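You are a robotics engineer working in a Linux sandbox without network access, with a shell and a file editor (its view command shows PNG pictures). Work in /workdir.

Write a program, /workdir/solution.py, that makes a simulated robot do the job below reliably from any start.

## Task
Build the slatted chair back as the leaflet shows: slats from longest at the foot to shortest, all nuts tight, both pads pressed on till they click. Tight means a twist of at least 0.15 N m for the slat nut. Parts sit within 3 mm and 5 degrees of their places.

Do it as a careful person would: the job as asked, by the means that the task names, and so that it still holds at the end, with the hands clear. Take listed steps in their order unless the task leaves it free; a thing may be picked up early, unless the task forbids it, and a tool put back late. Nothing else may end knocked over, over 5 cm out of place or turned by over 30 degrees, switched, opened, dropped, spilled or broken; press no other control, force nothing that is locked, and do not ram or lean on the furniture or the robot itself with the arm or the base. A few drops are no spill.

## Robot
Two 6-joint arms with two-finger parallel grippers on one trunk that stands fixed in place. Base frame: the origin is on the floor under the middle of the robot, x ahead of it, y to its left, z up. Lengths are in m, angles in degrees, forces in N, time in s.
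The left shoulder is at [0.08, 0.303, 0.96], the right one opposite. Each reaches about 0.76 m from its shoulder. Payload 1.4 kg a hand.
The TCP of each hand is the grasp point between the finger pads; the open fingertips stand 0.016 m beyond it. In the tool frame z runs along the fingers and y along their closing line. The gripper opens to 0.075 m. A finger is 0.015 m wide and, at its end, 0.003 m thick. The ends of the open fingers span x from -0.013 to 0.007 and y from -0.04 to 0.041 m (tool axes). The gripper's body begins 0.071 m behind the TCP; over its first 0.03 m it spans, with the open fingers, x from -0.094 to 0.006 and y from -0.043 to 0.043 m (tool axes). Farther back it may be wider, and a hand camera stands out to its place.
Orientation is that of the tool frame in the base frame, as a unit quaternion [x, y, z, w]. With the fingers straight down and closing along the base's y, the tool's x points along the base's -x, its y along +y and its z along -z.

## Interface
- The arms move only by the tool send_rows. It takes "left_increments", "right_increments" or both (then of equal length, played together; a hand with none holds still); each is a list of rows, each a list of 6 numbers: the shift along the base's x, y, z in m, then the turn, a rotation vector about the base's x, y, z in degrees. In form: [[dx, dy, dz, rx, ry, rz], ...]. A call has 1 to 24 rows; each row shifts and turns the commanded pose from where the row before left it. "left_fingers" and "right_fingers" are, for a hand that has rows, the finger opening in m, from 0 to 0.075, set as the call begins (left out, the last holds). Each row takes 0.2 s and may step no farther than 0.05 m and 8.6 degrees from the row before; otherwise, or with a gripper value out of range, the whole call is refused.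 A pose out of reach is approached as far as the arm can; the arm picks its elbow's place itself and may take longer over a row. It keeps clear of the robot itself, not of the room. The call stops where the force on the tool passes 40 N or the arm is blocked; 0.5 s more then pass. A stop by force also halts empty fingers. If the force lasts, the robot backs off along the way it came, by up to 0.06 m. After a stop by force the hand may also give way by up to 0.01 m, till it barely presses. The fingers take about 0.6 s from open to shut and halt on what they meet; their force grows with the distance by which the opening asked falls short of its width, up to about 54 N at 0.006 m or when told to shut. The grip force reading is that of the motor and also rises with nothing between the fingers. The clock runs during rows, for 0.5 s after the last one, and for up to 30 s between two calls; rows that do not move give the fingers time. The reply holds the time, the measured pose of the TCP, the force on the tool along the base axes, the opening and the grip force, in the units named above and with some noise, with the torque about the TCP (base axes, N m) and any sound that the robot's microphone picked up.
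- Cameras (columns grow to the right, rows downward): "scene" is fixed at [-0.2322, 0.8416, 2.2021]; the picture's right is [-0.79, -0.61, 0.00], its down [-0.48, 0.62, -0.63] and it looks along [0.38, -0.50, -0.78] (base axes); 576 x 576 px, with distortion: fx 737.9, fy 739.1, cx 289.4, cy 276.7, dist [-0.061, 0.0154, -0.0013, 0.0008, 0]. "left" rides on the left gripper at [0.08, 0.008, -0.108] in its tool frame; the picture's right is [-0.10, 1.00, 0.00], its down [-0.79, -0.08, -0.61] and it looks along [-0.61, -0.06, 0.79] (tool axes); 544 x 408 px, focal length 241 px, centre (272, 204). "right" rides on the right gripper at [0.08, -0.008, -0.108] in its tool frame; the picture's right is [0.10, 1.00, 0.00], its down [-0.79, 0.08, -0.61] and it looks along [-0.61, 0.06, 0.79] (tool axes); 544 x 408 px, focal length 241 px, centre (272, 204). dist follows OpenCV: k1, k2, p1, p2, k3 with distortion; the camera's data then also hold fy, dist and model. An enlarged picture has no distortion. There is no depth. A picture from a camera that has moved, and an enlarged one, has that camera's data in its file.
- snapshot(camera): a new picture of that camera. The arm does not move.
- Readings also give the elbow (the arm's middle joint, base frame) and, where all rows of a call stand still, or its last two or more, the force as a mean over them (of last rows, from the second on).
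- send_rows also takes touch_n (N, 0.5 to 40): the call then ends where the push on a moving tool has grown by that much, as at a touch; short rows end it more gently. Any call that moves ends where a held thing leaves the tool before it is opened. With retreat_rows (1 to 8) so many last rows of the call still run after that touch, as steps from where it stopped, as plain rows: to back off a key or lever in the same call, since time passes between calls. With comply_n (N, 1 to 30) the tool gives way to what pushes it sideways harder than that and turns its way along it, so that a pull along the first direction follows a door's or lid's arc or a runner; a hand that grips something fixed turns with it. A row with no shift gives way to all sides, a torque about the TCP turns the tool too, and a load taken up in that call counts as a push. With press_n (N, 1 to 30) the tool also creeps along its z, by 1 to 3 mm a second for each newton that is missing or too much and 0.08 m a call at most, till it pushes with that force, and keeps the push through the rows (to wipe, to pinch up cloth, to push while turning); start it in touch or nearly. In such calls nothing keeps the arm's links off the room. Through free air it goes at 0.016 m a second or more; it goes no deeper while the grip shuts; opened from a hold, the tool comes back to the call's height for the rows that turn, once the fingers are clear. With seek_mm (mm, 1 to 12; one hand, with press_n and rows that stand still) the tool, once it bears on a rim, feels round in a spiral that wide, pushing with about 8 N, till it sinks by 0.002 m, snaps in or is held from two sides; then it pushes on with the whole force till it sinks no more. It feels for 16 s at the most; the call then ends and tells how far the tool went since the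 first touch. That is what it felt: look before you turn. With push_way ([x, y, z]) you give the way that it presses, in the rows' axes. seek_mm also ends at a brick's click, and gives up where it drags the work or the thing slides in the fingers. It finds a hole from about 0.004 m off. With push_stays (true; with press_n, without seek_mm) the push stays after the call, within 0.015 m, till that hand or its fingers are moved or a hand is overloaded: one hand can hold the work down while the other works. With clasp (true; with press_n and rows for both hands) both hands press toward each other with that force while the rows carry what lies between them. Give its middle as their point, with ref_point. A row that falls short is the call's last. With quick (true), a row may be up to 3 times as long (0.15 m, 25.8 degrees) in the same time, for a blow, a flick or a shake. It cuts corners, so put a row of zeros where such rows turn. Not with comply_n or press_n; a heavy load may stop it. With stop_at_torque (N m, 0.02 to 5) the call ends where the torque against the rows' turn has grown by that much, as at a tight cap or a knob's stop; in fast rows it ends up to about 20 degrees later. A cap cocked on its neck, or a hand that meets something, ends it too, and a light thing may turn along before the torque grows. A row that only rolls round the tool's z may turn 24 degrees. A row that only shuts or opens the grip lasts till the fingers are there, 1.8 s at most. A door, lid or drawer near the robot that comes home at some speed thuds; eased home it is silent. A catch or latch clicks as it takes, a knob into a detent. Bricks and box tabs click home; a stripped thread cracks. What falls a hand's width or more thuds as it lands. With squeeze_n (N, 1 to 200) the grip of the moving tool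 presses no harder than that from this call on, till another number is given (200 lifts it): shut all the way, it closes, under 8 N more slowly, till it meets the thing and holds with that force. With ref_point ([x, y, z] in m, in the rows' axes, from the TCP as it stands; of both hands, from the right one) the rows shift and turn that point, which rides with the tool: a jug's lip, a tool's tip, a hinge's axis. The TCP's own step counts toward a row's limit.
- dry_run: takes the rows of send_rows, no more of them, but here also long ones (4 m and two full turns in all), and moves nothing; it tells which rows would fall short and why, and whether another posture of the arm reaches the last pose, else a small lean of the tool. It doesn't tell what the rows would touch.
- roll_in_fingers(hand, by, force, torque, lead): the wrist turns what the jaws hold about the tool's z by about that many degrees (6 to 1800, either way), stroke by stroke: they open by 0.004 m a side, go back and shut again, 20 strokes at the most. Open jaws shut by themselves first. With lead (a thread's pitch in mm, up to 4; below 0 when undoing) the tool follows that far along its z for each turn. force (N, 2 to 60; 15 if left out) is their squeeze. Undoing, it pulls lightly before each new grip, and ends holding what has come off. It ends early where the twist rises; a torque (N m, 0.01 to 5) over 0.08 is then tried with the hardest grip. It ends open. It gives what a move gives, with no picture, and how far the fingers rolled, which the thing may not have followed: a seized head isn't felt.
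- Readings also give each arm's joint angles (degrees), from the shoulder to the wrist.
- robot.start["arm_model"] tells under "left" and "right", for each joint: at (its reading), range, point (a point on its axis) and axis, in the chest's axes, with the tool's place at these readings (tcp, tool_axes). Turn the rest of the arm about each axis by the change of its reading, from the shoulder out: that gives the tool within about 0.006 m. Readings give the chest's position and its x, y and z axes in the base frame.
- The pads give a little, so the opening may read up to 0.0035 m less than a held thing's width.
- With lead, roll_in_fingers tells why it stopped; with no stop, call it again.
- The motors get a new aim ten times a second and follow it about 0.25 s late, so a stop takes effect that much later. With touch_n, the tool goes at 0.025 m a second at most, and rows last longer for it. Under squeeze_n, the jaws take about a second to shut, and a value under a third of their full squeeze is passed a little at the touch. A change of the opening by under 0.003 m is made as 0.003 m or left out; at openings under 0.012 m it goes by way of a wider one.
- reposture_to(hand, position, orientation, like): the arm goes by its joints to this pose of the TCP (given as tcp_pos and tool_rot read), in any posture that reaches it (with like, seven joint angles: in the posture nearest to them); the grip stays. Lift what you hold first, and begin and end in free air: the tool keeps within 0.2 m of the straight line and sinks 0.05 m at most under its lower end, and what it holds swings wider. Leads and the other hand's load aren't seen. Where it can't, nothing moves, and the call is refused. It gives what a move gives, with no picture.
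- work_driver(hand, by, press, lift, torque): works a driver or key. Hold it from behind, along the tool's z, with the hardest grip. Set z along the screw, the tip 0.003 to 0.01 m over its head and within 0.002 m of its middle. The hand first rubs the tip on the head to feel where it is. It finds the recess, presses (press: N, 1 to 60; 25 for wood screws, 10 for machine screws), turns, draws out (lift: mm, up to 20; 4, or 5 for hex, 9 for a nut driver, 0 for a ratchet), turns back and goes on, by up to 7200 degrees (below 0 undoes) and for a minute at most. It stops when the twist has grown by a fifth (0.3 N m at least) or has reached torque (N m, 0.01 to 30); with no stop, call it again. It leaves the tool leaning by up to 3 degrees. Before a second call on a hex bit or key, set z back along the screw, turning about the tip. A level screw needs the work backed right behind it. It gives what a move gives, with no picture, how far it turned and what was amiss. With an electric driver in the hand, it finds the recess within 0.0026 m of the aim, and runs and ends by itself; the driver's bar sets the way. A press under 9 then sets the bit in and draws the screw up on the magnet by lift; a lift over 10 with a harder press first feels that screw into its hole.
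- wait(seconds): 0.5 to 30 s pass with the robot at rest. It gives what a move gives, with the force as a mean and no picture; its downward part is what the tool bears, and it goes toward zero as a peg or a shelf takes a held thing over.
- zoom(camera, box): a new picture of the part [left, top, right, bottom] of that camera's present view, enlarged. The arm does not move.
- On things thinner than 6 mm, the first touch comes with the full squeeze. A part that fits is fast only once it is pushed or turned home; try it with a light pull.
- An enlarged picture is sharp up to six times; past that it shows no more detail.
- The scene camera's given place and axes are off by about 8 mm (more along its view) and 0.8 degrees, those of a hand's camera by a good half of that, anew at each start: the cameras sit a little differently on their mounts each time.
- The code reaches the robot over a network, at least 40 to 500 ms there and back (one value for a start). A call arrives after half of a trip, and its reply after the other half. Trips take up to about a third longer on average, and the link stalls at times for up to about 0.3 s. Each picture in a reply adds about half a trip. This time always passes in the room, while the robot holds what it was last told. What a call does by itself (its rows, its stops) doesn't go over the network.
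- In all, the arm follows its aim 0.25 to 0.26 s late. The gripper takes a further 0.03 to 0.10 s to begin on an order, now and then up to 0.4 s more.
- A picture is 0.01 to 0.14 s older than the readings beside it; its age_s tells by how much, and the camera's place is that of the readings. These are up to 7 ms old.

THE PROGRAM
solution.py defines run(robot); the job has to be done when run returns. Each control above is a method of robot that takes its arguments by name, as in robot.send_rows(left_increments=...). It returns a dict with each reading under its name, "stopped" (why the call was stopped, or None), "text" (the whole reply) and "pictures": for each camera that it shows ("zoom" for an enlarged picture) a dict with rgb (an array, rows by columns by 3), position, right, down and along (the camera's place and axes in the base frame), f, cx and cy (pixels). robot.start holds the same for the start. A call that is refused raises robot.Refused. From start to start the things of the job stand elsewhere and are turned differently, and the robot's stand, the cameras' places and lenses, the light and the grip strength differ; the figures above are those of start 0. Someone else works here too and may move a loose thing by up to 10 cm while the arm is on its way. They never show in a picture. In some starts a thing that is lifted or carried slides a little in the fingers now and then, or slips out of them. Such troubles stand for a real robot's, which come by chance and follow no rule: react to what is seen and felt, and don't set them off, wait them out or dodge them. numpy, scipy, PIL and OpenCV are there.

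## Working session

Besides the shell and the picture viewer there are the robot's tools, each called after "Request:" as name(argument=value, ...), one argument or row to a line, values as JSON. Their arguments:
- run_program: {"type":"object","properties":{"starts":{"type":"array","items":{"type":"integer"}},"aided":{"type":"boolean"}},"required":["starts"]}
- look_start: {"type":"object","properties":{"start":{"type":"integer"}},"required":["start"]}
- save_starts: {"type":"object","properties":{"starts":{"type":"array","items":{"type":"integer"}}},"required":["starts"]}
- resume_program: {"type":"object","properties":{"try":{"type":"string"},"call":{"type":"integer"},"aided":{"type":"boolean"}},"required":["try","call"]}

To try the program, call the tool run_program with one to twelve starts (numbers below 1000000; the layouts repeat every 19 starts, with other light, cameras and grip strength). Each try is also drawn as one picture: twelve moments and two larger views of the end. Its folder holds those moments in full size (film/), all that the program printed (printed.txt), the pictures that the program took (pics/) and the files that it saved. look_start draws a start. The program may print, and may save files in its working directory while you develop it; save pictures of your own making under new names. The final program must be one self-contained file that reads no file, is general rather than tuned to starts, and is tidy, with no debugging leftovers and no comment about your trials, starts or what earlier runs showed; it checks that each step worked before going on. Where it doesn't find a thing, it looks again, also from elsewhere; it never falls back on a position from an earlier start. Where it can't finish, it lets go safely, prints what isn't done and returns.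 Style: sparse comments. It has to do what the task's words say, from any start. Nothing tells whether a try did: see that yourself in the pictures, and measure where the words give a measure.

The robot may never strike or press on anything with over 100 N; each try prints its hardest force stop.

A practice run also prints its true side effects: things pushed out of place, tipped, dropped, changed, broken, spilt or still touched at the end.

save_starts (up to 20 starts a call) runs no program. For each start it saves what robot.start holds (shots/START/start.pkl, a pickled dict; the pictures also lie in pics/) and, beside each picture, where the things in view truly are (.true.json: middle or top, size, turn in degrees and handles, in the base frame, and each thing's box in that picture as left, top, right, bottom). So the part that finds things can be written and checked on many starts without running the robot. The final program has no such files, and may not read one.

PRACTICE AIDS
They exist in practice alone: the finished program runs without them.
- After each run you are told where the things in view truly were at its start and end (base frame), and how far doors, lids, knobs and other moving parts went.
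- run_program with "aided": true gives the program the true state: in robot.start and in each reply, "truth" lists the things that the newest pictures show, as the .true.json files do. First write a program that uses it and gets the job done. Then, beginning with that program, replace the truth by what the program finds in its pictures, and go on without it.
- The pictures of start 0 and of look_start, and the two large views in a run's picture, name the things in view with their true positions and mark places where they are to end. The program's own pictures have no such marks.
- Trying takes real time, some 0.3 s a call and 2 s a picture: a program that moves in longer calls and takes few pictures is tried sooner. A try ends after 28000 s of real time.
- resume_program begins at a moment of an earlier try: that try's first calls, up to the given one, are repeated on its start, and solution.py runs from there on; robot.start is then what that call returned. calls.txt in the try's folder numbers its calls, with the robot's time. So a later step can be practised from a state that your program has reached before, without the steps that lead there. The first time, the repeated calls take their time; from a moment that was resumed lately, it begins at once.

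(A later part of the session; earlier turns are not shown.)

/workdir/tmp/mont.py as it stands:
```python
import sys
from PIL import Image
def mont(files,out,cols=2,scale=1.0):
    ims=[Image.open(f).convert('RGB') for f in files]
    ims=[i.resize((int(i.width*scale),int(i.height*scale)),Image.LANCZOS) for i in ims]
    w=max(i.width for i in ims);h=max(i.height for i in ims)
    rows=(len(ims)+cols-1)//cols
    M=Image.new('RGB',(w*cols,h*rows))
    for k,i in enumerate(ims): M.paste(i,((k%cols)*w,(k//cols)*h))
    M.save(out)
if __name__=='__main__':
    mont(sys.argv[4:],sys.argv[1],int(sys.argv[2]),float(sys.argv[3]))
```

```bash
cd /workdir; cat dev/mont.py | head -30; grep -n "recognise buffer .*\[ *2[0-9][0-9]" runs/047_start77/trace.txt | cut -c1-170 | head -30; python3 dev/mont.py 1 2 47_77:197,238
```

```text
"""mont.py scale cols run:call ... -> tmp/a.png (plain pictures of those calls)"""
import sys
exec(open('/workdir/dev/lib.py').read())
scale,cols=float(sys.argv[1]),int(sys.argv[2]); ims=[]; R={}
for a in sys.argv[3:]:
    run_,calls=a.split(':'); r=R.setdefault(run_,Replay(run_))
    for c in calls.split(','):
        i=min(k for k in r.files if k>=int(c)); im=cv2.imread(r.files[i])[...,::-1]
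        im=cv2.resize(im,None,fx=scale,fy=scale,interpolation=cv2.INTER_AREA if scale<1 else cv2.INTER_CUBIC); im=(255*(im/255)**.75).astype(np.uint8)
        cv2.putText(im,f'{run_} {i}',(4,14),0,.5,(255,0,255),1); ims.append(im)
save(ims,cols)
7:  58  152.0 recognise buffer 0.78 n 552 [ 212.39 -442.    746.74] yaw 99.4 slope 0.4 moved [-1.61 -2.   -1.96  0.34  0.29  9.36]
9:  61  160.8 recognise buffer 0.80 n 518 [ 210.99 -442.17  746.67] yaw 99.4 slope 0.2 moved [-1.4  -0.17 -0.07 -0.15 -0.27  0.04]
65: 146  306.9 recognise buffer 0.76 n 554 [ 219.09 -332.95  747.07] yaw 44.3 slope 0.4 moved [ -2.91  -4.95  -1.63  -0.27   0.29 -90.72]
67: 149  322.2 recognise buffer 0.79 n 526 [ 217.86 -333.5   746.96] yaw 44.2 slope 0.3 moved [-1.22 -0.55 -0.11  0.04 -0.05 -0.07]
137: 247  543.5 recognise buffer none at [204.   108.   748.69] yaw 90.0 slope 0.0 best 0.44
184: 305  743.0 recognise buffer none at [287.68  14.12 780.29] yaw 0.0 slope 0.0 best 0.53
213: 336  866.5 recognise buffer none at [204.   100.   748.69] yaw 90.0 slope 0.0 best 0.47
241: 372 1004.7 recognise buffer none at [287.37  13.78 780.29] yaw 0.0 slope 0.0 best 0.57
274: 409 1159.0 recognise buffer none at [204.   106.   748.69] yaw 90.0 slope 0.0 best 0.46
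285: 422 1235.6 recognise buffer 0.71 n 220 [215.34 216.   754.28] yaw 4.1 slope 108.0 moved [ 13.34  26.     5.59 107.87  -6.07   2.82]
304: 443 1319.4 recognise buffer none at [202.   -20.   748.69] yaw 90.0 slope 0.0 best 0.56
305: 444 1319.4 recognise buffer none at [ 208.   -234.    748.69] yaw 90.0 slope 0.0 best 0.73
307: 446 1319.4 recognise buffer none at [287.94   7.53 780.29] yaw 0.0 slope 0.0 best 0.64
318: 459 1397.3 recognise buffer 0.77 n 552 [ 208.23 -224.51  746.48] yaw 87.9 slope 0.4 moved [ 4.23 -2.51 -2.21  0.17  0.39 -2.08]
389: 537 1687.0 recognise buffer none at [289.24  13.83 780.29] yaw 0.0 slope 0.0 best 0.54
422: 573 1844.3 recognise buffer none at [202.   110.   748.69] yaw 0.0 slope 0.0 best 0.40
444: 600 1964.0 recognise buffer none at [202.   -26.   748.69] yaw 0.0 slope 0.0 best 0.49
446: 602 1964.0 recognise buffer none at [ 208.   -236.    748.69] yaw 90.0 slope 0.0 best 0.70
448: 604 1964.0 recognise buffer none at [288.07   7.88 780.29] yaw 0.0 slope 0.0 best 0.68
460: 618 2044.8 recognise buffer 0.75 n 552 [ 208.07 -224.4   746.15] yaw 88.0 slope 0.5 moved [ 4.07 -2.4  -2.54  0.1   0.53 -1.96]
489: 654 2201.3 recognise buffer 0.80 n 502 [ 207.45 -221.81  747.79] yaw 88.0 slope 0.4 moved [ 3.45 -1.81 -0.9   0.22  0.32 -2.03]
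497: 661 2201.3 recognise buffer none at [ 202.   -192.    748.69] yaw 0.0 slope 0.0 best 0.59
530: 699 2374.9 recognise buffer none at [276.   622.   748.69] yaw 0.0 slope 0.0 best 0.58
537: 707 2403.4 recognise buffer none at [256.   648.   748.69] yaw 0.0 slope 0.0 best 0.63
624: 805 2785.7 recognise buffer none at [204.   104.   748.69] yaw 90.0 slope 0.0 best 0.41
647: 830 2920.7 recognise buffer none at [202.   -22.   748.69] yaw 90.0 slope 0.0 best 0.51
649: 832 2920.7 recognise buffer none at [ 208.   -236.    748.69] yaw 90.0 slope 0.0 best 0.72
651: 834 2920.7 recognise buffer none at [ 208.   -208.    748.69] yaw 0.0 slope 0.0 best 0.66
652: 835 2920.7 recognise buffer none at [288.02   7.77 780.29] yaw 0.0 slope 0.0 best 0.63
664: 849 3003.9 recognise buffer 0.78 n 552 [ 208.39 -224.02  746.76] yaw -92.0 slope 0.4 moved [  4.39  -2.02  -1.93   0.54   0.1  177.98]
```

```bash
cd /workdir; cat src/e_parts.py
```

```text
@dataclass(eq=False)
class Kind:
    """A sort of part; lengths in mm.

    centre is the height at which it is gripped; middle and rest are the usual heights of its outline and its bottom
    above the table. It looks the same when turned by period, and may come to lie at one of its slopes.
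    The fingers close along one of its yaws, at one of offsets along it, with their ends one of tips above its bottom;
    a slat that stands on its edge is taken by its faces.
    """
    name: str
    shape: Shape
    colour: str
    size: tuple
    centre: float
    middle: float
    rest: float
    period: int
    slopes: tuple = ()
    squeeze: float = 200
    yaws: tuple = (0, 180)
    leans: tuple = (0,)
    tips: tuple = (2.5,)
    offsets: tuple = (0,)

    @property
    def long(self):
        return self.size[0] > 100

    def width(self, grip):
        return (*self.size, 2 * self.centre)[np.argmax(np.abs(grip[1, :3]))]

    def tumbled(self, T):
        """The poses about T in which it may lie when it is not flat."""
        ways, spins = ((0, 180), (0,)) if self.long else (range(0, 360, 30), (0, self.period / 2))
        return [T @ shift(z=self.centre) @ turn(z=way) @ turn(x=angle) @ turn(z=spin) @ shift(z=-self.centre)
                for angle in self.slopes for way in ways for spin in spins]

    def grips(self, T, table):
        """The ways to take it at T: a cost, the tool pose, and its pose in the tool frame once the fingers are shut."""
        centred, floor = T @ shift(z=self.centre), self.shape.lowest(T)
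        closings = [(T @ turn(z=yaw))[:3, 1] for yaw in self.yaws] + [T[:3, 2], -T[:3, 2]] * self.long
        for across, lean, tips, offset in itertools.product(closings, self.leans, self.tips, self.offsets):
            rise = np.arcsin(np.clip(across[2], -1, 1)) / DEG
            lean, way = np.clip(rise + lean, -18, 18), np.arctan2(-across[0], across[1]) / DEG
            if abs(lean - rise) > 25 or (tips < 0 and floor < table + 15 * MM):
                continue
            squared = nudge(centred, np.r_[0, 0, 0, turn(z=way)[:3, 0] * (lean - rise) * DEG]) @ shift(z=-self.centre)
            squared[2, 3] += max(0, floor - self.shape.lowest(squared))
            for tilt in TILTS:
                R = down(way, tilt, lean)
                dip = 6 * np.sin(abs(tilt) * DEG) + (self.width(inv(R) @ T) / 2 + 7) * np.sin(abs(lean) * DEG)
                depth = min(self.centre - tips, ((centred[2, 3] - floor) / MM - tips - dip) / -R[2, 2])
                tool = pose(p=(centred @ shift(offset))[:3, 3]) @ R @ shift(z=depth - 16)
                grip = inv(tool) @ squared
                cost = (tilt ** 2 + (180 - slope(grip)) ** 2) / 600 + abs(lean - rise) / 6 + abs(lean) / 12
                yield cost + (tips - self.tips[0]) / 4 + abs(offset) / 6, tool, grip


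TILTS = (0, 8, -8, 15, -16, 21, 27)
SPINE = Kind('spine', spine_shape(), 'grey', (363, 56), 8, 14, 0, 360, leans=(0, -5, 5), tips=(4,))
BUFFER = Kind('buffer', buffer_shape(), 'black', (36, 32), 6, 11, 3, 180, (25, 50, 90), 20, (0, 90, 180, 270))
NUT = Kind('nut', nut_shape(), 'grey', (25, 25), 9, 24, 13, 45, (25, 51, 90), 30, range(0, 360, 45), (0, -5, 5), (3.5,))
PAD = Kind('pad', pad_shape(), 'black', (74, 52), 15, 27, 9, 180, (20, 40), 30, leans=range(-15, 16, 3), tips=(3,))
SLATS = [Kind(f'{name} slat', slat_shape(length, keys), 'teal', (length, 40), 3.3, 32, 21, 180, (20, 40, 90),
              tips=(-4, .7, 2.5), offsets=(0, -42, 42))
         for name, length, keys in (('extra long', 320, (-KEY_AT, KEY_AT)), ('long', 284, ()), ('medium', 248, ()),
                                    ('short', 212, ()))]


@dataclass(eq=False)
class Step:
    """One part and its seat on the spine, or on the part of the step base.

    The part meets its post travel mm above the seat and, until it is fastened, stands proud mm above it.
    rests are places on the spine where it can wait for a new grip; under is the step whose part it fastens.
    """
    name: str
    kind: Kind
    seat: np.ndarray
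    travel: float
    rests: list
    proud: int = 0
    base: 'Step' = None
    under: 'Step' = None


def leaflet():
    slat, nut, pad = BAR_TOP + BUFFER_HEIGHT, SLAT_TOP + 1, KEY_FOOT + 1

    def on_slats(places, out, rise, yaw):
        incline = (bow(out + 20) - bow(out - 20)) / 40 / DEG
        return [shift(x, 0, SLAT_TOP) @ turn(z=90 * way) @ shift(out, 0, rise) @ turn(y=-incline) @ turn(z=yaw)
                for x in places for way in (-1, 1)]
    on_bar = [shift(x + 40, 0, BAR_TOP) @ turn(z=yaw) for x in POSTS[:3] for yaw in (0, 90)]
    on_foot = [shift(-161, 0, FOOT_TOP) @ turn(z=90)]
    across_slats = on_slats(POSTS[1:3] + 40, 43, 1, 90)
    beside_studs = on_slats(POSTS[1:], 36, .2, 0)
    buffers = [Step(f'buffer {k + 1}', BUFFER, shift(x, 0, BAR_TOP), POST_TOP - BAR_TOP, on_bar)
               for k, x in enumerate(POSTS)]
    slats = [Step(kind.name, kind, shift(x, 0, slat) @ turn(z=90), POST_TOP - slat, on_foot)
             for kind, x in zip(SLATS, POSTS)]
    nuts = [Step(f'nut {k + 1}', NUT, shift(x, 0, nut), STUD_TOP - nut, beside_studs, 6, under=slats[k])
            for k, x in enumerate(POSTS)]
    pads = [Step(f'pad {k + 1}', PAD, shift(x, 0, pad), KEY_TOP - pad, across_slats, 2, slats[0])
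            for k, x in enumerate((KEY_AT, -KEY_AT))]
    return buffers + slats + nuts + pads


def recognise(views, kind, T, reach, others, fresh=False):
    """The best fit of a part within about reach mm of T, or None; fresh if T comes from its colour alone.

    others are the spine and what is on it.
    """
    def sunk(T):
        return max(0, others[0][1][2, 3] - kind.shape.lowest(T)) / MM

    def plausible(found):
        if found.count < 60 or found.score < (.58 if kind.long else .68) or sunk(found.T) > (6 if kind.long else 12):
            return False
        trusted = not fresh and not kind.long and found.score > .72 and slope(found.T) < 20
        return trusted or colours_agree(views, kind, found.T, others, 0 if fresh else .7)

    def best_of(guesses, height, roll, pitch):
        prior = spread(level(T), np.array([reach, reach, height]), np.array([roll, pitch, 10]))
        fits = [fit(views, kind.shape, guess, prior, others, (5, 3, 1.5, 1)) for guess in guesses]
        return best_fit(filter(plausible, fits))

    def slid(poses):
        return slide(views[0 if kind.long else -1], kind.shape, poses, reach, others)
    up, unsure = shift(z=kind.centre), fresh or slope(T) > 20
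    upright = level(T @ up) @ inv(up) if slope(T) > 20 else T
    yaws = range(0, kind.period, 15) if kind is NUT or (unsure and not kind.long) else (-2, 0, 2) if unsure else (0,)
    guesses = [upright] + slid([upright @ turn(z=yaw) for yaw in yaws])[:3]
    doubt = 8 if unsure else 4
    best = best_of(guesses, doubt, *((.5, doubt / 2 if unsure else 1) if kind.long else (doubt, doubt)))
    if unsure and best.score < (.66 if kind.long else .8):
        guesses = [along_sight(views[0], U, sunk(U) * kind.long) for U in kind.tumbled(upright)]
        tumbled = best_of([T] + slid(guesses), 8, 10, 10)
        if tumbled.score > best.score + .02 + slope(tumbled.T) / 1500:
            best = tumbled
    if best is NO_FIT:
        return None
    if slope(best.T) > (45 if kind is PAD else 20):
        return best
    flat = best_of([along_sight(views[0], level(best.T @ up), ((T - best.T) @ up)[2, 3] / MM) @ inv(up)], 3, .4, .4)
    return flat if flat.score > best.score - (.025 if kind in (BUFFER, NUT) else .05) else best


def find_spine(view, table):
    """The spine, wholly in sight anywhere in a wide picture, however wrong the camera's pose still is."""
    (inside, _), (outside, _) = SPINE.shape.probes

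    def share(colour, points, poses):
        return np.prod(view.probe(colour, np.array([move(T, points) for T in poses])), 0).mean(1)
    guesses = [pose(p=(patch - view.T)[:3, 3] * far) @ patch @ shift(along, across) @ turn(z=yaw + end)
               for patch in patches(view, SPINE, table, 3) for far in np.arange(-.25, .16, .05)
               for along in range(-75, 76, 15) for across in (-10, 0, 10) for yaw in (-4, 0, 4) for end in (0, 180)]
    if not guesses:
        return None
    scores = share('grey', inside, guesses) + share('table', outside, guesses)
    fits = [fit([view], SPINE.shape, guess, spread(np.eye(3), 20, 5), (), (10, 6, 4, 2, 1))
            for guess in slide(view, SPINE.shape, [guesses[k] for k in np.argsort(-scores)[:20]], 15)[:6]]
    fits = [f for f in fits if f.score > .55 and share('grey', inside, [f.T]) > .7
            and share('table', outside, [f.T]) > .55]
    return max(fits, key=lambda f: f.score, default=None)


class Calibration:
    """Finds the true kinematics of both arms, and the spine, from views of the spine."""

    def __init__(self, arms, spine):
        self.arms, self.spine, self.sights, self.misfits = arms, level(spine), [], []
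        self.covariance = np.diag(np.r_[Arm.SPREAD, Arm.SPREAD, [.03] * 3, .1] ** 2)

    def add(self, arm, view, found):
        """Take in one view, unless it is at odds with all that is known so far."""
        sight = arm, view.q, view.play, inv(view.T) @ found.T
        noise = np.linalg.inv(found.information + np.eye(6)) + spread(np.eye(3), .5, .12)
        e, J = self.jacobian(*sight)
        if e @ np.linalg.solve(J @ self.covariance @ J.T + noise, e) < 15 ** 2:
            self.sights.append((*sight, np.linalg.cholesky(np.linalg.inv(noise)).T))
            for _ in range(3):
                self.solve()

    def jacobian(self, arm, q, play, seen):
        """How the spine's place as seen, less its true place, changes with each unknown."""
        here, J, first = arm.camera(q, play) @ seen, np.zeros((6, 52)), 24 * self.arms.index(arm)
        for k, d in enumerate(np.eye(24) * 1e-5):
            J[:, first + k] = gap(arm.camera(q, play, arm.errors + d) @ seen, here) / 1e-5
        J[[0, 1, 2, 5], range(48, 52)] = -1
        return gap(here, self.spine), J

    def solve(self):
        prior = np.r_[Arm.SPREAD, Arm.SPREAD, [1] * 4] ** -2.
        pull = prior * np.r_[np.ravel([Arm.USUAL - arm.errors for arm in self.arms]), np.zeros(4)]
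        terms = [(weight @ e, weight @ J) for *sight, weight in self.sights for e, J in [self.jacobian(*sight)]]
        self.misfits = np.zeros(len(terms))
        for scale in (64, 64, 32, 16, 8, 6, 4, 4):
            trust = 1 / (1 + (self.misfits / scale) ** 4)
            self.covariance = np.linalg.inv(np.diag(prior) + sum(t * J.T @ J for t, (_, J) in zip(trust, terms)))
            step = self.covariance @ (pull - sum(t * J.T @ e for t, (e, J) in zip(trust, terms)))
            self.misfits = np.array([norm(e + J @ step) for e, J in terms])
        for k, arm in enumerate(self.arms):
            arm.errors = arm.errors + step[24 * k:24 * k + 24]
        self.spine = nudge(self.spine, np.r_[step[48:51], 0, 0, step[51]])

    def count(self, arm):
        """How many of this arm's views agree."""
        return sum(sight[0] is arm and misfit < 8 for sight, misfit in zip(self.sights, self.misfits))

    def doubt(self, arm, q):
        """Covariance of where the spine will be seen from the joint angles q."""
        _, J = self.jacobian(arm, q, arm.play, inv(arm.camera(q, arm.play)) @ self.spine)
        return J @ self.covariance @ J.T


def fit_fingers(arm, views):
    """Find the fingers in pictures that were all taken at the present opening."""
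    eye = arm.mount @ nudge(np.eye(4), np.r_[0, 0, 0, arm.errors[Arm.MOUNT][3:]])
    for view in views:
        view.T = eye
        view.cover(eye, arm.width, None)
    shape, prior = fingers_shape(arm.width), spread(np.eye(3), 6, .3)
    guesses = slide(views[0], shape, [shift(*d * np.array([.6, 0, -.8])) for d in (-10, -5, 0, 5, 10)], 14)[:2]
    found = best_fit(fit(views, shape, guess, prior, (), (4, 2, 1)) for guess in guesses)
    if found.score < .5:
        raise Trouble(f'the {arm.name} camera does not show its fingers')
    arm.eye, arm.eye_doubt = inv(found.T) @ eye, 1
```

View /workdir/tmp/a.png

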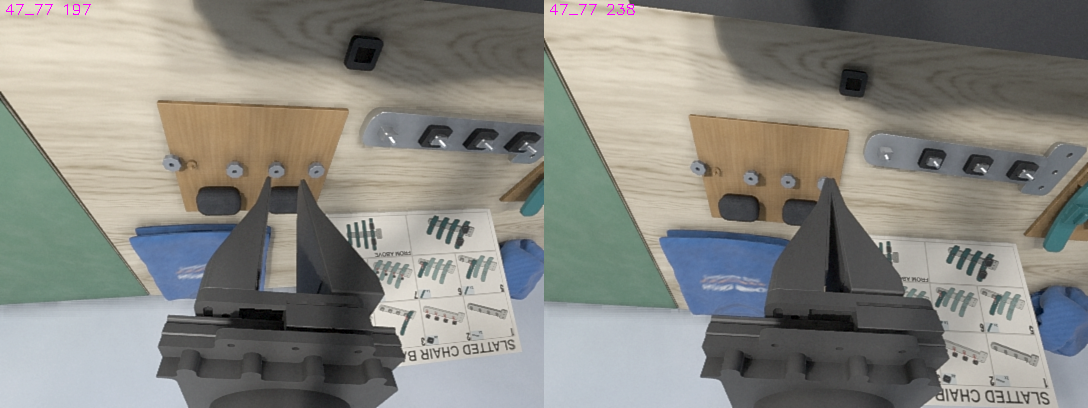

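```bash
cd /workdir; grep -n "" runs/047_start77/trace.txt | sed -n '316,323p;458,464p;487,492p;662,667p' | cut -c1-170; grep -n "def patches" -A32 src/c_vision.py; cat src/d_arm.py
```

```text
316: 456 1353.6 recognise buffer none at [ 442.   -260.    748.69] yaw 90.0 slope 0.0 best 0.54
317: 458 1397.3 look right [238.53 -96.23] from [ 207.43 -140.91  964.39] yaw 0.1 slope 8.1
318: 459 1397.3 recognise buffer 0.77 n 552 [ 208.23 -224.51  746.48] yaw 87.9 slope 0.4 moved [ 4.23 -2.51 -2.21  0.17  0.39 -2.08]
319: 459 1397.3 plan [ 208.23 -224.51  746.48] yaw 87.9 slope 0.4 cost inf None
320: 460 1397.3 recognise buffer none at [ 432.   -396.    748.69] yaw 90.0 slope 0.0 best 0.50
321: 461 1397.3 recognise buffer none at [ 472.   -314.    748.69] yaw 0.0 slope 0.0 best 0.60
322: 462 1397.3 recognise buffer none at [648.   428.   748.69] yaw 90.0 slope 0.0 best 0.60
323: 463 1397.3 recognise buffer none at [ 440.   -268.    748.69] yaw 0.0 slope 0.0 best 0.56
458: 616 2044.8 look right [238.53 -96.23] from [ 208.64 -141.25  965.28] yaw 0.4 slope 8.2
459: 617 2044.8 recognise buffer none at [650.   430.   748.69] yaw 0.0 slope 0.0 best 0.70
460: 618 2044.8 recognise buffer 0.75 n 552 [ 208.07 -224.4   746.15] yaw 88.0 slope 0.5 moved [ 4.07 -2.4  -2.54  0.1   0.53 -1.96]
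461: 618 2044.8 plan [ 208.07 -224.4   746.15] yaw 88.0 slope 0.5 cost inf None
462: 619 2044.8 recognise buffer none at [ 434.   -394.    748.69] yaw 90.0 slope 0.0 best 0.46
463: 620 2044.8 recognise buffer none at [ 472.   -314.    748.69] yaw 0.0 slope 0.0 best 0.53
464: 621 2044.8 recognise buffer none at [ 440.   -268.    748.69] yaw 0.0 slope 0.0 best 0.58
487: 650 2155.8 recognise buffer none at [ 468.   -398.    748.69] yaw 90.0 slope 0.0 best 0.58
488: 653 2201.3 look left [238.53  83.77] from [212.18 146.51 964.39] yaw 0.5 slope 8.1
489: 654 2201.3 recognise buffer 0.80 n 502 [ 207.45 -221.81  747.79] yaw 88.0 slope 0.4 moved [ 3.45 -1.81 -0.9   0.22  0.32 -2.03]
490: 654 2201.3 plan [ 207.45 -221.81  747.79] yaw 88.0 slope 0.4 cost inf None
491: 655 2201.3 recognise buffer none at [ 530.   -424.    748.69] yaw 90.0 slope 0.0 best 0.62
492: 656 2201.3 recognise buffer none at [ 440.   -272.    748.69] yaw 0.0 slope 0.0 best 0.57
662: 846 2958.8 recognise buffer none at [ 532.   -456.    748.69] yaw 90.0 slope 0.0 best 0.59
663: 848 3003.9 look right [238.53 -96.23] from [ 204.97 -143.44  963.47] yaw -0.3 slope 8.0
664: 849 3003.9 recognise buffer 0.78 n 552 [ 208.39 -224.02  746.76] yaw -92.0 slope 0.4 moved [  4.39  -2.02  -1.93   0.54   0.1  177.98]
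665: 849 3003.9 plan [ 208.39 -224.02  746.76] yaw -92.0 slope 0.4 cost inf None
666: 850 3003.9 recognise buffer none at [648.   432.   748.69] yaw 90.0 slope 0.0 best 0.67
667: 851 3003.9 recognise buffer none at [ 434.   -394.    748.69] yaw 90.0 slope 0.0 best 0.57
245:def patches(view, kind, table, most, ignored=0):
246-    """Poses on the table at which a patch of the right colour and outline lies."""
247-    cell = 3 if kind.long else 2
248-    grid = np.mgrid[160:760:cell, -800:800:cell] * MM
249-    value, seen = view.probe(kind.colour, np.dstack([*grid, np.full(grid[0].shape, table + kind.middle * MM)]), ignored)
250-    value, seen = value * seen, seen.astype(np.float32)
251-    half = int(norm(kind.size) / 2 + 14) // cell
252-    x, y = np.mgrid[-half:half + 1, -half:half + 1] * cell
253-    scores, yaws = [], np.arange(0, min(kind.period, 180), 4 if kind.long else 45 if kind.size[0] < 40 else 15)
254-    for yaw in yaws * DEG:
255-        beyond = np.maximum(np.abs(x * np.cos(yaw) + y * np.sin(yaw)) - kind.size[0] / 2,
256-                            np.abs(y * np.cos(yaw) - x * np.sin(yaw)) - kind.size[1] / 2)
257-        means = []
258-        for zone in (beyond < -2, (beyond > 5) & (beyond < 13)):
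259-            kernel = zone.astype(np.float32) / zone.sum()
260-            means.append(cv2.filter2D(value, -1, kernel) / np.maximum(cv2.filter2D(seen, -1, kernel), .7))
261-        scores.append(means[0] - means[1])
262-    reached = (np.hypot(grid[0] - .06, np.abs(grid[1]) - .3) < .64) & (grid[0] > .2)
263-    best, which, poses = np.max(scores, 0) * reached, np.argmax(scores, 0), []
264-    while len(poses) < most and best.max() > .25:
265-        i, j = np.unravel_index(np.argmax(best), best.shape)
266-        poses.append(pose(p=[*grid[:, i, j], table + kind.rest * MM]) @ turn(z=yaws[which[i, j]]))
267-        apart = move(inv(poses[-1]), np.dstack([*grid, grid[0]]))[..., :2] / MM
268-        best[(np.abs(apart) < .75 * np.array(kind.size)).all(2)] = 0
269-    return poses
270-
271-
class Trouble(Exception):
    """A step did not work."""


class Chain:
    """The arm as its motors read it."""

    def __init__(self, start, hand):
        model, chest = start['arm_model'][hand], np.round(start['chest position'], 3)
        self.used = [j for j, axis in enumerate(model['axis']) if np.any(axis)]
        self.at = np.radians(model['at'])[self.used]
        self.low, self.high = np.radians(model['range'])[self.used].T
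        self.point = np.array(model['point'])[self.used] + chest
        self.axis = unit(np.array(model['axis'])[self.used])
        self.tool = pose(Rotation.from_matrix(np.array(model['tool_axes']).T).as_matrix(), model['tcp'] + chest)

    def forward(self, q, jacobian=False):
        R, t, points, axes = np.eye(3), np.zeros(3), [], []
        for p, a, angle in zip(self.point, self.axis, q - self.at):
            points.append(R @ p + t)
            axes.append(R @ a)
            R = R @ rot(a * angle)
            t = points[-1] - R @ p
        T = pose(R, t) @ self.tool
        return (T, np.c_[np.cross(axes, T[:3, 3] - points), axes].T) if jacobian else T

    def solve(self, T, q):
        for k in range(20):
            F, J = self.forward(q, True)
            e = gap(T, F)
            if np.abs(e).max() < 1e-6:
                return q
            d = J.T @ np.linalg.solve(J @ J.T + 1e-7 * np.eye(6), e)
            q = q + d * min(1, .6 / np.abs(d).max())
            if q[2] < 20 * DEG and k > 4:
                break
            q[2] = max(q[2], 20 * DEG)
        return None


class Arm:
    """One arm with its camera: where it truly is, and how to get it somewhere in spite of its friction."""
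    BASE, JOINTS, MOUNT, SLACK = (slice(k, k + 6) for k in range(0, 24, 6))
    USUAL = np.r_[np.zeros(18), np.array([.12, 0, 0, 0, .12, .12]) * DEG]
    SPREAD = np.r_[[8 * MM] * 3, [1 * DEG] * 3, [2.5 * DEG] * 6, [5 * MM] * 3, [.6 * DEG] * 3,
                   np.array([.06, .02, .02, .03, .06, .06]) * DEG]

    def __init__(self, link, name):
        self.link, self.name, self.chain = link, name, Chain(link.reply, name)
        self.side = 1 if name == 'left' else -1
        self.mount = shift(80, 8 * self.side, -108) @ turn(z=5.6 * self.side) @ turn(y=-37.74) @ turn(z=90)
        self.eye, self.eye_doubt = self.mount.copy(), 8
        self.errors, self.wood = self.USUAL.copy(), np.array([-.25, -.07, 5.])
        self.q, self.aim = self.chain.at.copy(), self.chain.at.copy()
        self.play, self.way = np.zeros(6), np.zeros(6)
        self.bias, self.lag = np.zeros(6), np.array([.27, 1.1, .6, .55, .55, .5]) * DEG
        self.doubt = np.tile(np.diag([.3, .25]) ** 2, (6, 1, 1))
        self.kick = np.full((2, 6), .2 * DEG)
        self.held = self.grip = self.first_grip = None
        self.astray = True
        self.read(link.reply)

    def read(self, reply):
        def value(key):
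            return np.array(reply[f'{self.name}_{key}'])
        q = np.radians(value('joint angles'))[self.chain.used]
        F, J = self.chain.forward(q, True)
        W = np.repeat([.1 * MM, .05 * DEG], 3) ** -2.
        miss = gap(pose(Rotation.from_quat(value('tool_rot')).as_matrix(), value('tcp_pos')), F)
        q += np.linalg.solve((J.T * W) @ J + np.eye(6) / (.06 * DEG) ** 2, J.T @ (W * miss))
        self.q, self.play = q, np.clip(self.play + (q - self.q) / (.12 * DEG), -1, 1)
        self.width = float(value('gripper_width')) / MM
        self.force = np.array(reply.get(f'{self.name}_mean force', value('ft_force')))
        self.torque = value('torque')[2]

    def camera(self, q=None, play=None, errors=None):
        q, play = (self.q, self.play) if q is None else (q, play)
        x = self.errors if errors is None else errors
        flange = self.chain.forward(q + x[self.JOINTS] - x[self.SLACK] * play)
        return nudge(np.eye(4), x[self.BASE]) @ flange @ self.mount @ nudge(np.eye(4), x[self.MOUNT])

    def tool(self, q=None):
        return self.camera(q, self.play) @ inv(self.eye)

    def joints(self, T, near=None, margin=0):
        """The motor angles that truly put the tool at T; None if it is out of reach."""
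        x, chain = self.errors, self.chain
        flange = inv(nudge(np.eye(4), x[self.BASE])) @ T @ self.eye @ inv(self.mount @ nudge(np.eye(4), x[self.MOUNT]))
        offset = x[self.JOINTS] - x[self.SLACK] * self.play
        if near is None:
            dx, dy = (flange @ shift(z=-200))[:2, 3] - chain.point[0, :2]
            swing = np.arctan2(dy, dx) / DEG
            roll = (heading(flange @ turn(y=180)) - swing + 180) % 360 - 180
            if abs(roll) > 135 or np.hypot(dx, dy) > .6:
                return None
            near = np.radians([-swing * self.side, 45, 75, 60, 90, roll * self.side])
        q = chain.solve(flange, near + offset)
        if q is None:
            return None
        q -= offset
        x, y, z = (chain.forward(q) @ shift(-38, 0, -86))[:3, 3]
        from_trunk = norm(np.maximum([x - .11, abs(y) - .41, z - .865], 0)) / MM
        low = np.maximum(chain.low / DEG + 1.5, [-90, -24, 27, -90, 0, -180])
        high = np.minimum(chain.high / DEG - 1.5, 154)
        room = np.minimum(q / DEG - low, high - q / DEG) / [1, 1, 2, 1, 1, 1]
        return q if room.min() > margin and from_trunk > 130 + 2 * margin else None

    def effort(self, T, margin):
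        """How awkward it is to hold the tool at T."""
        x, y, z = move(T, np.outer([1, .75, .5], self.eye[:3, 3])).T
        behind_trunk = ((x < .175) & (np.abs(y) < .42) & (z < .87)).any()
        q = self.joints(T, margin=margin) if -.48 < T[2, 0] < .3 and abs(T[2, 1]) < .35 and not behind_trunk else None
        return np.inf if q is None else (q[5] / (130 * DEG)) ** 2 + (max(0, 55 - q[2] / DEG) / 25) ** 2

    def picture(self, call, **arguments):
        pictures = self.link.ask(call, camera=self.name, **arguments)['pictures']
        return View(pictures['zoom' if call == 'zoom' else self.name], self)

    def snapshot(self):
        view = self.picture('snapshot')
        self.wood = view.wood
        return view

    def zoom(self, wide, point, radius):
        P = move(inv(self.camera()), point)
        half = wide.size * np.clip(radius * MM * wide.f / max(P[2], .02) / wide.size[1], 1 / 12, 1 / 2.5)
        middle = np.clip(wide.project(P), half, wide.size - half)
        return self.picture('zoom', box=[int(v) for v in np.r_[middle - half, middle + half]])

    def look(self, point, radius):
        wide = self.snapshot()
        return [wide, self.zoom(wide, point, radius)]

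    def send(self, aims, fingers=None, **options):
        aims = np.clip(aims, self.chain.low + DEG, self.chain.high - DEG)
        frames = [self.chain.forward(q) for q in [self.aim, *aims]]
        rows = [(gap(B, A) / np.repeat([1, DEG], 3)).tolist() for A, B in itertools.pairwise(frames)]
        if fingers is not None:
            options[f'{self.name}_fingers'] = float(np.clip(fingers * MM, 0, .075))
        reply = self.link.call('send_rows', **{f'{self.name}_increments': rows}, **options)
        arrived = not reply['stopped'] and 'out of reach' not in reply['text']
        self.aim = aims[-1] if arrived else self.q + self.bias
        self.astray |= not arrived
        if 'now the measured one' in reply['text']:
            for arm in self.link.arms:
                arm.aim, arm.astray = arm.q, True
        return arrived

    def rest(self, rows=3, **options):
        return self.send([self.aim] * rows, **options)

    def steps(self, a, b, mm):
        e = gap(self.chain.forward(b), self.chain.forward(a))
        size = max(norm(e[:3]) / MM, norm(e[3:]) / DEG * 5, np.abs(b - a).max() / DEG * 3.5)
        n = max(1, int(np.ceil(size / mm)))
        return [a + (b - a) * (k + 1) / n for k in range(n)]

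    def follow(self, path, speed=38, still=3, free=True, wait=0, **options):
        """Run through the joint angles of path, aiming beyond them by as much as friction holds each joint back."""
        aims, last = [self.aim] + [self.q + self.bias] * wait, self.q
        for q in path:
            moving = np.abs(q - last) > .03 * DEG
            self.way = np.where(moving, np.sign(q - last), self.way)
            ahead = self.bias + self.lag * self.way * np.where(moving, 1, .6)
            if np.abs(last + ahead - aims[-1]).max() > .6 * DEG:
                aims += self.steps(aims[-1], last + ahead, 38)
            aims += self.steps(aims[-1], q + ahead, speed)
            before, last = last, q
        aims = aims[1:] + aims[-1:] * still
        if not all(self.send(part, **options) for part in np.array_split(aims, (len(aims) + 23) // 24)):
            return False
        if free and still > 1 and not self.astray:
            self.learn(before)
        return True

    def learn(self, before):
        """Update each joint's friction and sag from where it came to rest."""
        for j in np.where((self.q - before) * self.way > .1 * DEG)[0]:
            h, P = np.array([1, self.way[j]]), self.doubt[j] + np.diag([.04, .015]) ** 2
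            miss, variance = self.aim[j] - self.q[j] - self.bias[j] - self.lag[j] * self.way[j], h @ P @ h + .2 ** 2
            gain = P @ h / variance * ((miss / DEG) ** 2 < 9 * variance)
            self.doubt[j] = P - np.outer(gain, h @ P)
            self.bias[j] = np.clip(self.bias[j] + gain[0] * miss, -.45 * DEG, .45 * DEG)
            self.lag[j] = np.clip(self.lag[j] + gain[1] * miss, .1 * DEG, 3 * DEG)

    def reset(self):
        """Give the robot a known aim again; only in free air."""
        aim, like = self.q + self.bias, np.zeros(7)
        T, like[self.chain.used] = self.chain.forward(aim), aim / DEG
        self.link.call('reposture_to', hand=self.name, position=T[:3, 3].tolist(), like=like.tolist(),
                       orientation=Rotation.from_matrix(T[:3, :3]).as_quat().tolist())
        self.aim, self.astray = aim, False

    def line(self, start, T):
        """Joint angles along the straight line from the angles start to the pose T."""
        end = self.joints(T)
        if end is None:
            raise Trouble(f'the {self.name} hand does not reach')
        first, path = self.tool(start), []
        n = int(max(norm(T[:3, 3] - first[:3, 3]) / .075, np.abs(end - start).max() / (21 * DEG))) + 1
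        for t in np.arange(1, n) / n:
            q = start + t * (end - start)
            straight = self.joints(pose(self.tool(q)[:3, :3], first[:3, 3] + t * (T - first)[:3, 3]), q)
            path.append(q if straight is None else straight)
        return path + [end]

    def go(self, *poses, **options):
        path = [self.q]
        for T in poses:
            path += self.line(path[-1], T)
        return self.follow(path[1:], **options)

    def jacobian(self, grip):
        here = self.tool() @ grip
        return np.array([gap(self.tool(self.q + 1e-3 * d) @ grip, here) for d in np.eye(6)]).T / 1e-3

    def pulse(self, step, start):
        """Turn joints by less than friction allows in a steady move, with a brief pull."""
        way, before, centre = np.sign(step), self.q, np.r_[start[:3], self.q[3:]] + self.bias
        j = (way > 0).astype(int), np.arange(6)
        self.way = np.zeros(6)
        self.send([centre + way * (self.lag + self.kick[j]) + 2.5 * step, centre])
        short = way * (step - self.q + before)
        self.kick[j] = np.minimum(self.kick[j] + np.clip(short, -.15 * DEG, .2 * DEG), 1.2 * DEG)

    def land(self, T, grip, beyond=3, within=.22):
        """Aim with the wrist, then lower the point grip of the tool through T with the shoulder alone."""
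        start = self.q
        for tolerance in within + np.linspace(0, .28, 10):
            e, J = gap(T, self.tool() @ grip), self.jacobian(grip)
            miss, step = e - J[:, 1] * e[2] / J[2, 1], np.zeros(6)
            square = abs(miss[5]) < 4 * within * DEG
            if (square and norm(miss[:2]) < tolerance * MM) or np.abs(self.q - start)[3:5].max() > 3 * DEG:
                break
            axes, joints = ([0, 1, 2], [1, 3, 4]) if square else ([0, 1, 2, 5], [1, 3, 4, 5])
            step[joints] = np.linalg.solve(J[np.ix_(axes, joints)], e[axes])
            step[1] = 0
            self.pulse(np.clip(step, -.8 * DEG, .8 * DEG) * (np.abs(step) > .04 * DEG), start)
        self.way = np.zeros(6)
        self.follow([self.q + np.eye(6)[1] * (e[2] - beyond * MM) / J[2, 1]], speed=2.5, still=2, free=False)

    def sink(self, T, grip, within, newtons):
        """Lower the point grip of the tool with the shoulder until it is within so many mm of T or bears down."""
        last = np.inf
        for _ in range(7):
            short = (self.tool() @ grip - T)[2, 3]
            if short < within * MM or self.force[2] > newtons:
                break
            at_rest, last = last - short < .5 * MM, short
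            self.send([self.aim - np.eye(6)[1] * at_rest * .7 * short / self.jacobian(grip)[2, 1]] * 3)

    def settle(self, T, within):
        """Make up for what the last move fell short of the tool pose T."""
        if norm((self.tool() - T)[:3, 3]) > 1.5 * within * MM:
            self.land(T, np.eye(4), 0, within)
        self.sink(T, np.eye(4), 1.5 * within, 6)

    def press(self, newtons, until_click=False):
        """Push straight down, harder and harder, until the hand bears with this force."""
        while self.force[2] < newtons and not (until_click and self.link.clicks):
            deeper = self.joints(shift(z=-np.clip(newtons - self.force[2], 4, 9)) @ self.tool(self.aim), self.aim)
            if deeper is None or (self.tool() - self.tool(deeper))[2, 3] > .12:
                return
            if not self.send(self.steps(self.aim, deeper, 4.6) + [deeper] * 2):
                raise Trouble(f'the {self.name} arm was stopped while it pressed')


class Link:
    """Passes calls to the robot, keeps the arms' readings fresh and listens for clicks."""

    def __init__(self, robot):
        self.robot, self.reply, self.clicks = robot, robot.start, 0
        self.arms = [Arm(self, name) for name in ('left', 'right')]

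    def ask(self, name, **arguments):
        try:
            reply = getattr(self.robot, name)(**arguments)
        except self.robot.Refused as refusal:
            raise Trouble(f'the robot refused: {refusal}') from refusal
        self.clicks += len(re.findall('heard:.*(snap|click)', reply['text']))
        return reply

    def call(self, name, **arguments):
        self.reply = self.ask(name, **arguments)
        for arm in self.arms:
            arm.read(self.reply)
        return self.reply
```

```bash
cd /workdir; cat dev/lib.py | head -80; cat dev/t_reg.py | head -40; cat dev/t_far.py | head -30
```

```text
"""offline helpers on the current src"""
import sys,glob,pickle,os,time
sys.path.insert(0,'/workdir/dev')
for _f in sorted(glob.glob('/workdir/src/*.py')): exec(compile(open(_f).read(),_f,'exec'))
np.set_printoptions(precision=2,suppress=True,linewidth=190)
UN=np.repeat([MM,DEG],3)
def rundir(n):
    if isinstance(n,str) and '_' in n:
        a,b=n.split('_'); return f'/workdir/runs/{int(a):03d}_start{b}'
    return sorted(glob.glob(f'/workdir/runs/{int(n):03d}_*'))[0]
def load(n):
    f=open(rundir(n)+'/log.pkl','rb'); L=[]
    while True:
        try: L.append(pickle.load(f))
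        except Exception: break
    return L
def withrgb(n,i,r):
    out={}
    for c,p in (r.get('pictures') or {}).items():
        out[c]=p if 'rgb' in p else {**p,'rgb':cv2.imread(f'{rundir(n)}/pics/{i:03d}_{c}.png')[...,::-1]}
    return {**r,'pictures':out}
def draw(view,items,others=(),scale=1,mask=True):
    im=view.rgb.copy()
    if mask: im[view.mask>0]=im[view.mask>0]*.6+[0,0,60]
    im=cv2.resize(im.astype(np.uint8),None,fx=scale,fy=scale,interpolation=cv2.INTER_CUBIC)
    for k,(sh,T) in enumerate(items):
        i,uv,n,_=view.edges(sh,T,others)
        for p in ((uv+.5)*scale-.5).round().astype(int): im[p[1],p[0]:p[0]+2]=[(255,0,0),(255,255,0),(0,255,0)][k%3]
    return im
def save(ims,cols=2,name='/workdir/tmp/a.png'):
    h=max(i.shape[0] for i in ims);w=max(i.shape[1] for i in ims)
    M=np.zeros((h*((len(ims)+cols-1)//cols),w*cols,3),np.uint8)
    for k,i in enumerate(ims): M[k//cols*h:k//cols*h+i.shape[0],k%cols*w:k%cols*w+i.shape[1]]=i
    cv2.imwrite(name,M[...,::-1])
class End(BaseException): pass
class Replay:
    """plays a logged run back to the program"""
    class Refused(Exception): pass
    def __init__(s,n,upto=10**9):
        s.L=load(n); s.n=0; s.upto=upto; d=rundir(n)+'/pics/'
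        files=sorted((f for f in os.listdir(d) if f.endswith('.png') and not f.startswith('000_')),key=lambda f:int(f.split('_')[0]))
        calls=[i for i,(name,k,r) in enumerate(s.L) if i and r.get('pictures')]
        s.files={i:d+f for i,f in zip(calls,files[len(files)-len(calls):])}
        s.start=s.last=s.L[0][2]
    def reply(s,i):
        r=s.L[i][2]
        if i in s.files: r={**r,'pictures':{c:{**p,'rgb':cv2.imread(s.files[i])[...,::-1]} for c,p in r['pictures'].items()}}
        return r
    def __getattr__(s,name):
        def call(**k):
            if s.n+1>=min(len(s.L),s.upto+1): raise End('log ends')
            if s.L[s.n+1][0]!=name: raise End(f'call {s.n+1}: logged {s.L[s.n+1][0]}, asked {name}')
            s.n+=1; s.last=s.reply(s.n); return s.last
        return call
def collect(run,names,upto=10**9):
    """replays a run with its own program; returns (call, method, job state, args) snapshots taken after the named Job methods"""
    import copy
    r=Replay(run,upto); G={}; src=open(rundir(run)+'/solution.py').read(); cwd=os.getcwd(); os.chdir('/workdir/tmp'); open('trace.txt','w'); out=[]
    exec(compile(src,'program.py','exec'),G)
    def hook(name):
        fn=getattr(G['Job'],name)
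        def w(j,*a,**k):
            o=fn(j,*a,**k); arm=a[0] if a and hasattr(a[0],'tool') else None
            out.append(dict(n=r.n,name=name,args=a,spine=j.spine,table=j.table,tool=arm and arm.tool(),grip=arm and arm.grip,held=arm and arm.held and arm.held.name,fitted={s.name:T for s,T in j.fitted.items()}))
            return o
        setattr(G['Job'],name,w)
    for n in names: hook(n)
    try: G['run'](r)
    except End: pass
    os.chdir(cwd)
    def conv(v):
        u=View.__new__(View); u.__dict__.update({k:x for k,x in vars(v).items() if k!='colour'}); return u
    for o in out: o['views']=[conv(v) for a in o['args'] if isinstance(a,list) for v in a]; del o['args']
    return out
"""t_reg.py run... : the stored recognise calls again with the current src; prints where the result differs from the old one or the truth"""
from lib import *
KINDS={k.name:k for k in [SPINE,BUFFER,NUT,PAD]+SLATS}
def view(d):
    v=View.__new__(View); v.rgb=cv2.imread(d['file'])[...,::-1].astype(np.float32); v.f,v.centre,v.T=d['f'],d['centre'],d['T']
    v.size=np.array(v.rgb.shape[1::-1]); v.smooth=cv2.GaussianBlur(np.sqrt(v.rgb+4),(0,0),.8); v.mask=cv2.imdecode(d['mask'],0); v.sort_colours(d['wood']); return v
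def judge(c,T):
    kind=KINDS[c['kind']]; off=np.array(c['spine']['centre'][:2])-c['others'][0][1][:2,3]
    ts=[t for t in c['truth'] if (t['name']==kind.name if kind.long else kind.name in t['name'])]
    if not ts: return 'none'
    p=(T@shift(z=kind.centre))[:3,3]; t=min(ts,key=lambda t:norm(np.array(t['centre'][:2])-off-p[:2]))
    d=norm(np.array(t['centre'][:2])-off-p[:2])/MM
    return f"d{d:.0f} tilt {slope(T):.0f}/{t['tilt']}"
if __name__=='__main__':
  only=os.environ.get('KIND','')
  for run in sys.argv[1:]:
    same=0
    for k,c in enumerate(pickle.load(open(f'/workdir/reg/{run}.pkl','rb'))):
        if only not in c['kind']: continue
        views=[view(d) for d in c['views']]; kind=KINDS[c['kind']]
        f=recognise(views,kind,c['T'],c['reach'],[(KINDS[n].shape,U) for n,U in c['others']],c['fresh']); old=c['old']
        if (not f and not old) or (f and old and norm((f.T-old[0])[:3,3])<2.5*MM and abs(slope(f.T)-slope(old[0]))<3): same+=1; continue
        print(run,k,c['n'],c['by'],c['kind'],'| old',old and '%.2f '%old[1]+judge(c,old[0]),'| new',f and '%.2f '%f.score+judge(c,f.T),
              '%.1f mm'%(norm((f.T-old[0])[:3,3])/MM) if f and old else '',flush=True)
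    print(run,'same',same,flush=True)
import glob,re,sys,pickle,numpy as np
from lib import load
for d in sorted(glob.glob('/workdir/runs/04[03]_*')):
    run='%d_%s'%(int(d.split('/')[-1][:3]),d.split('start')[-1]); L=load(run); lines=open(d+'/trace.txt').read().split('\n'); out=[]
    for a,b in zip(lines,lines[1:]):
        if ' plan ' in a and 'recognise pad' in b and "'right'" in a:
            n=int(b.split()[0]); i=max(i for i in range(n) if 'right_joint angles' in L[i][2])
            if i<=int(a.split()[0]): continue
            q=L[i][2]['right_joint angles']; q0=L[max(j for j in range(i) if 'right_joint angles' in L[j][2])][2]['right_joint angles']
            m=re.search(r'moved \[(.*?)\]',b); mv=np.array(m[1].split(),float)[:3].round(0) if m else 'none'
            out.append(f"e{q0[3]:.0f}>{q[3]:.0f} fx{L[i][2]['right_mean force'][0]:.1f} {mv}")
    print(run,' | '.join(out[:5]))
```

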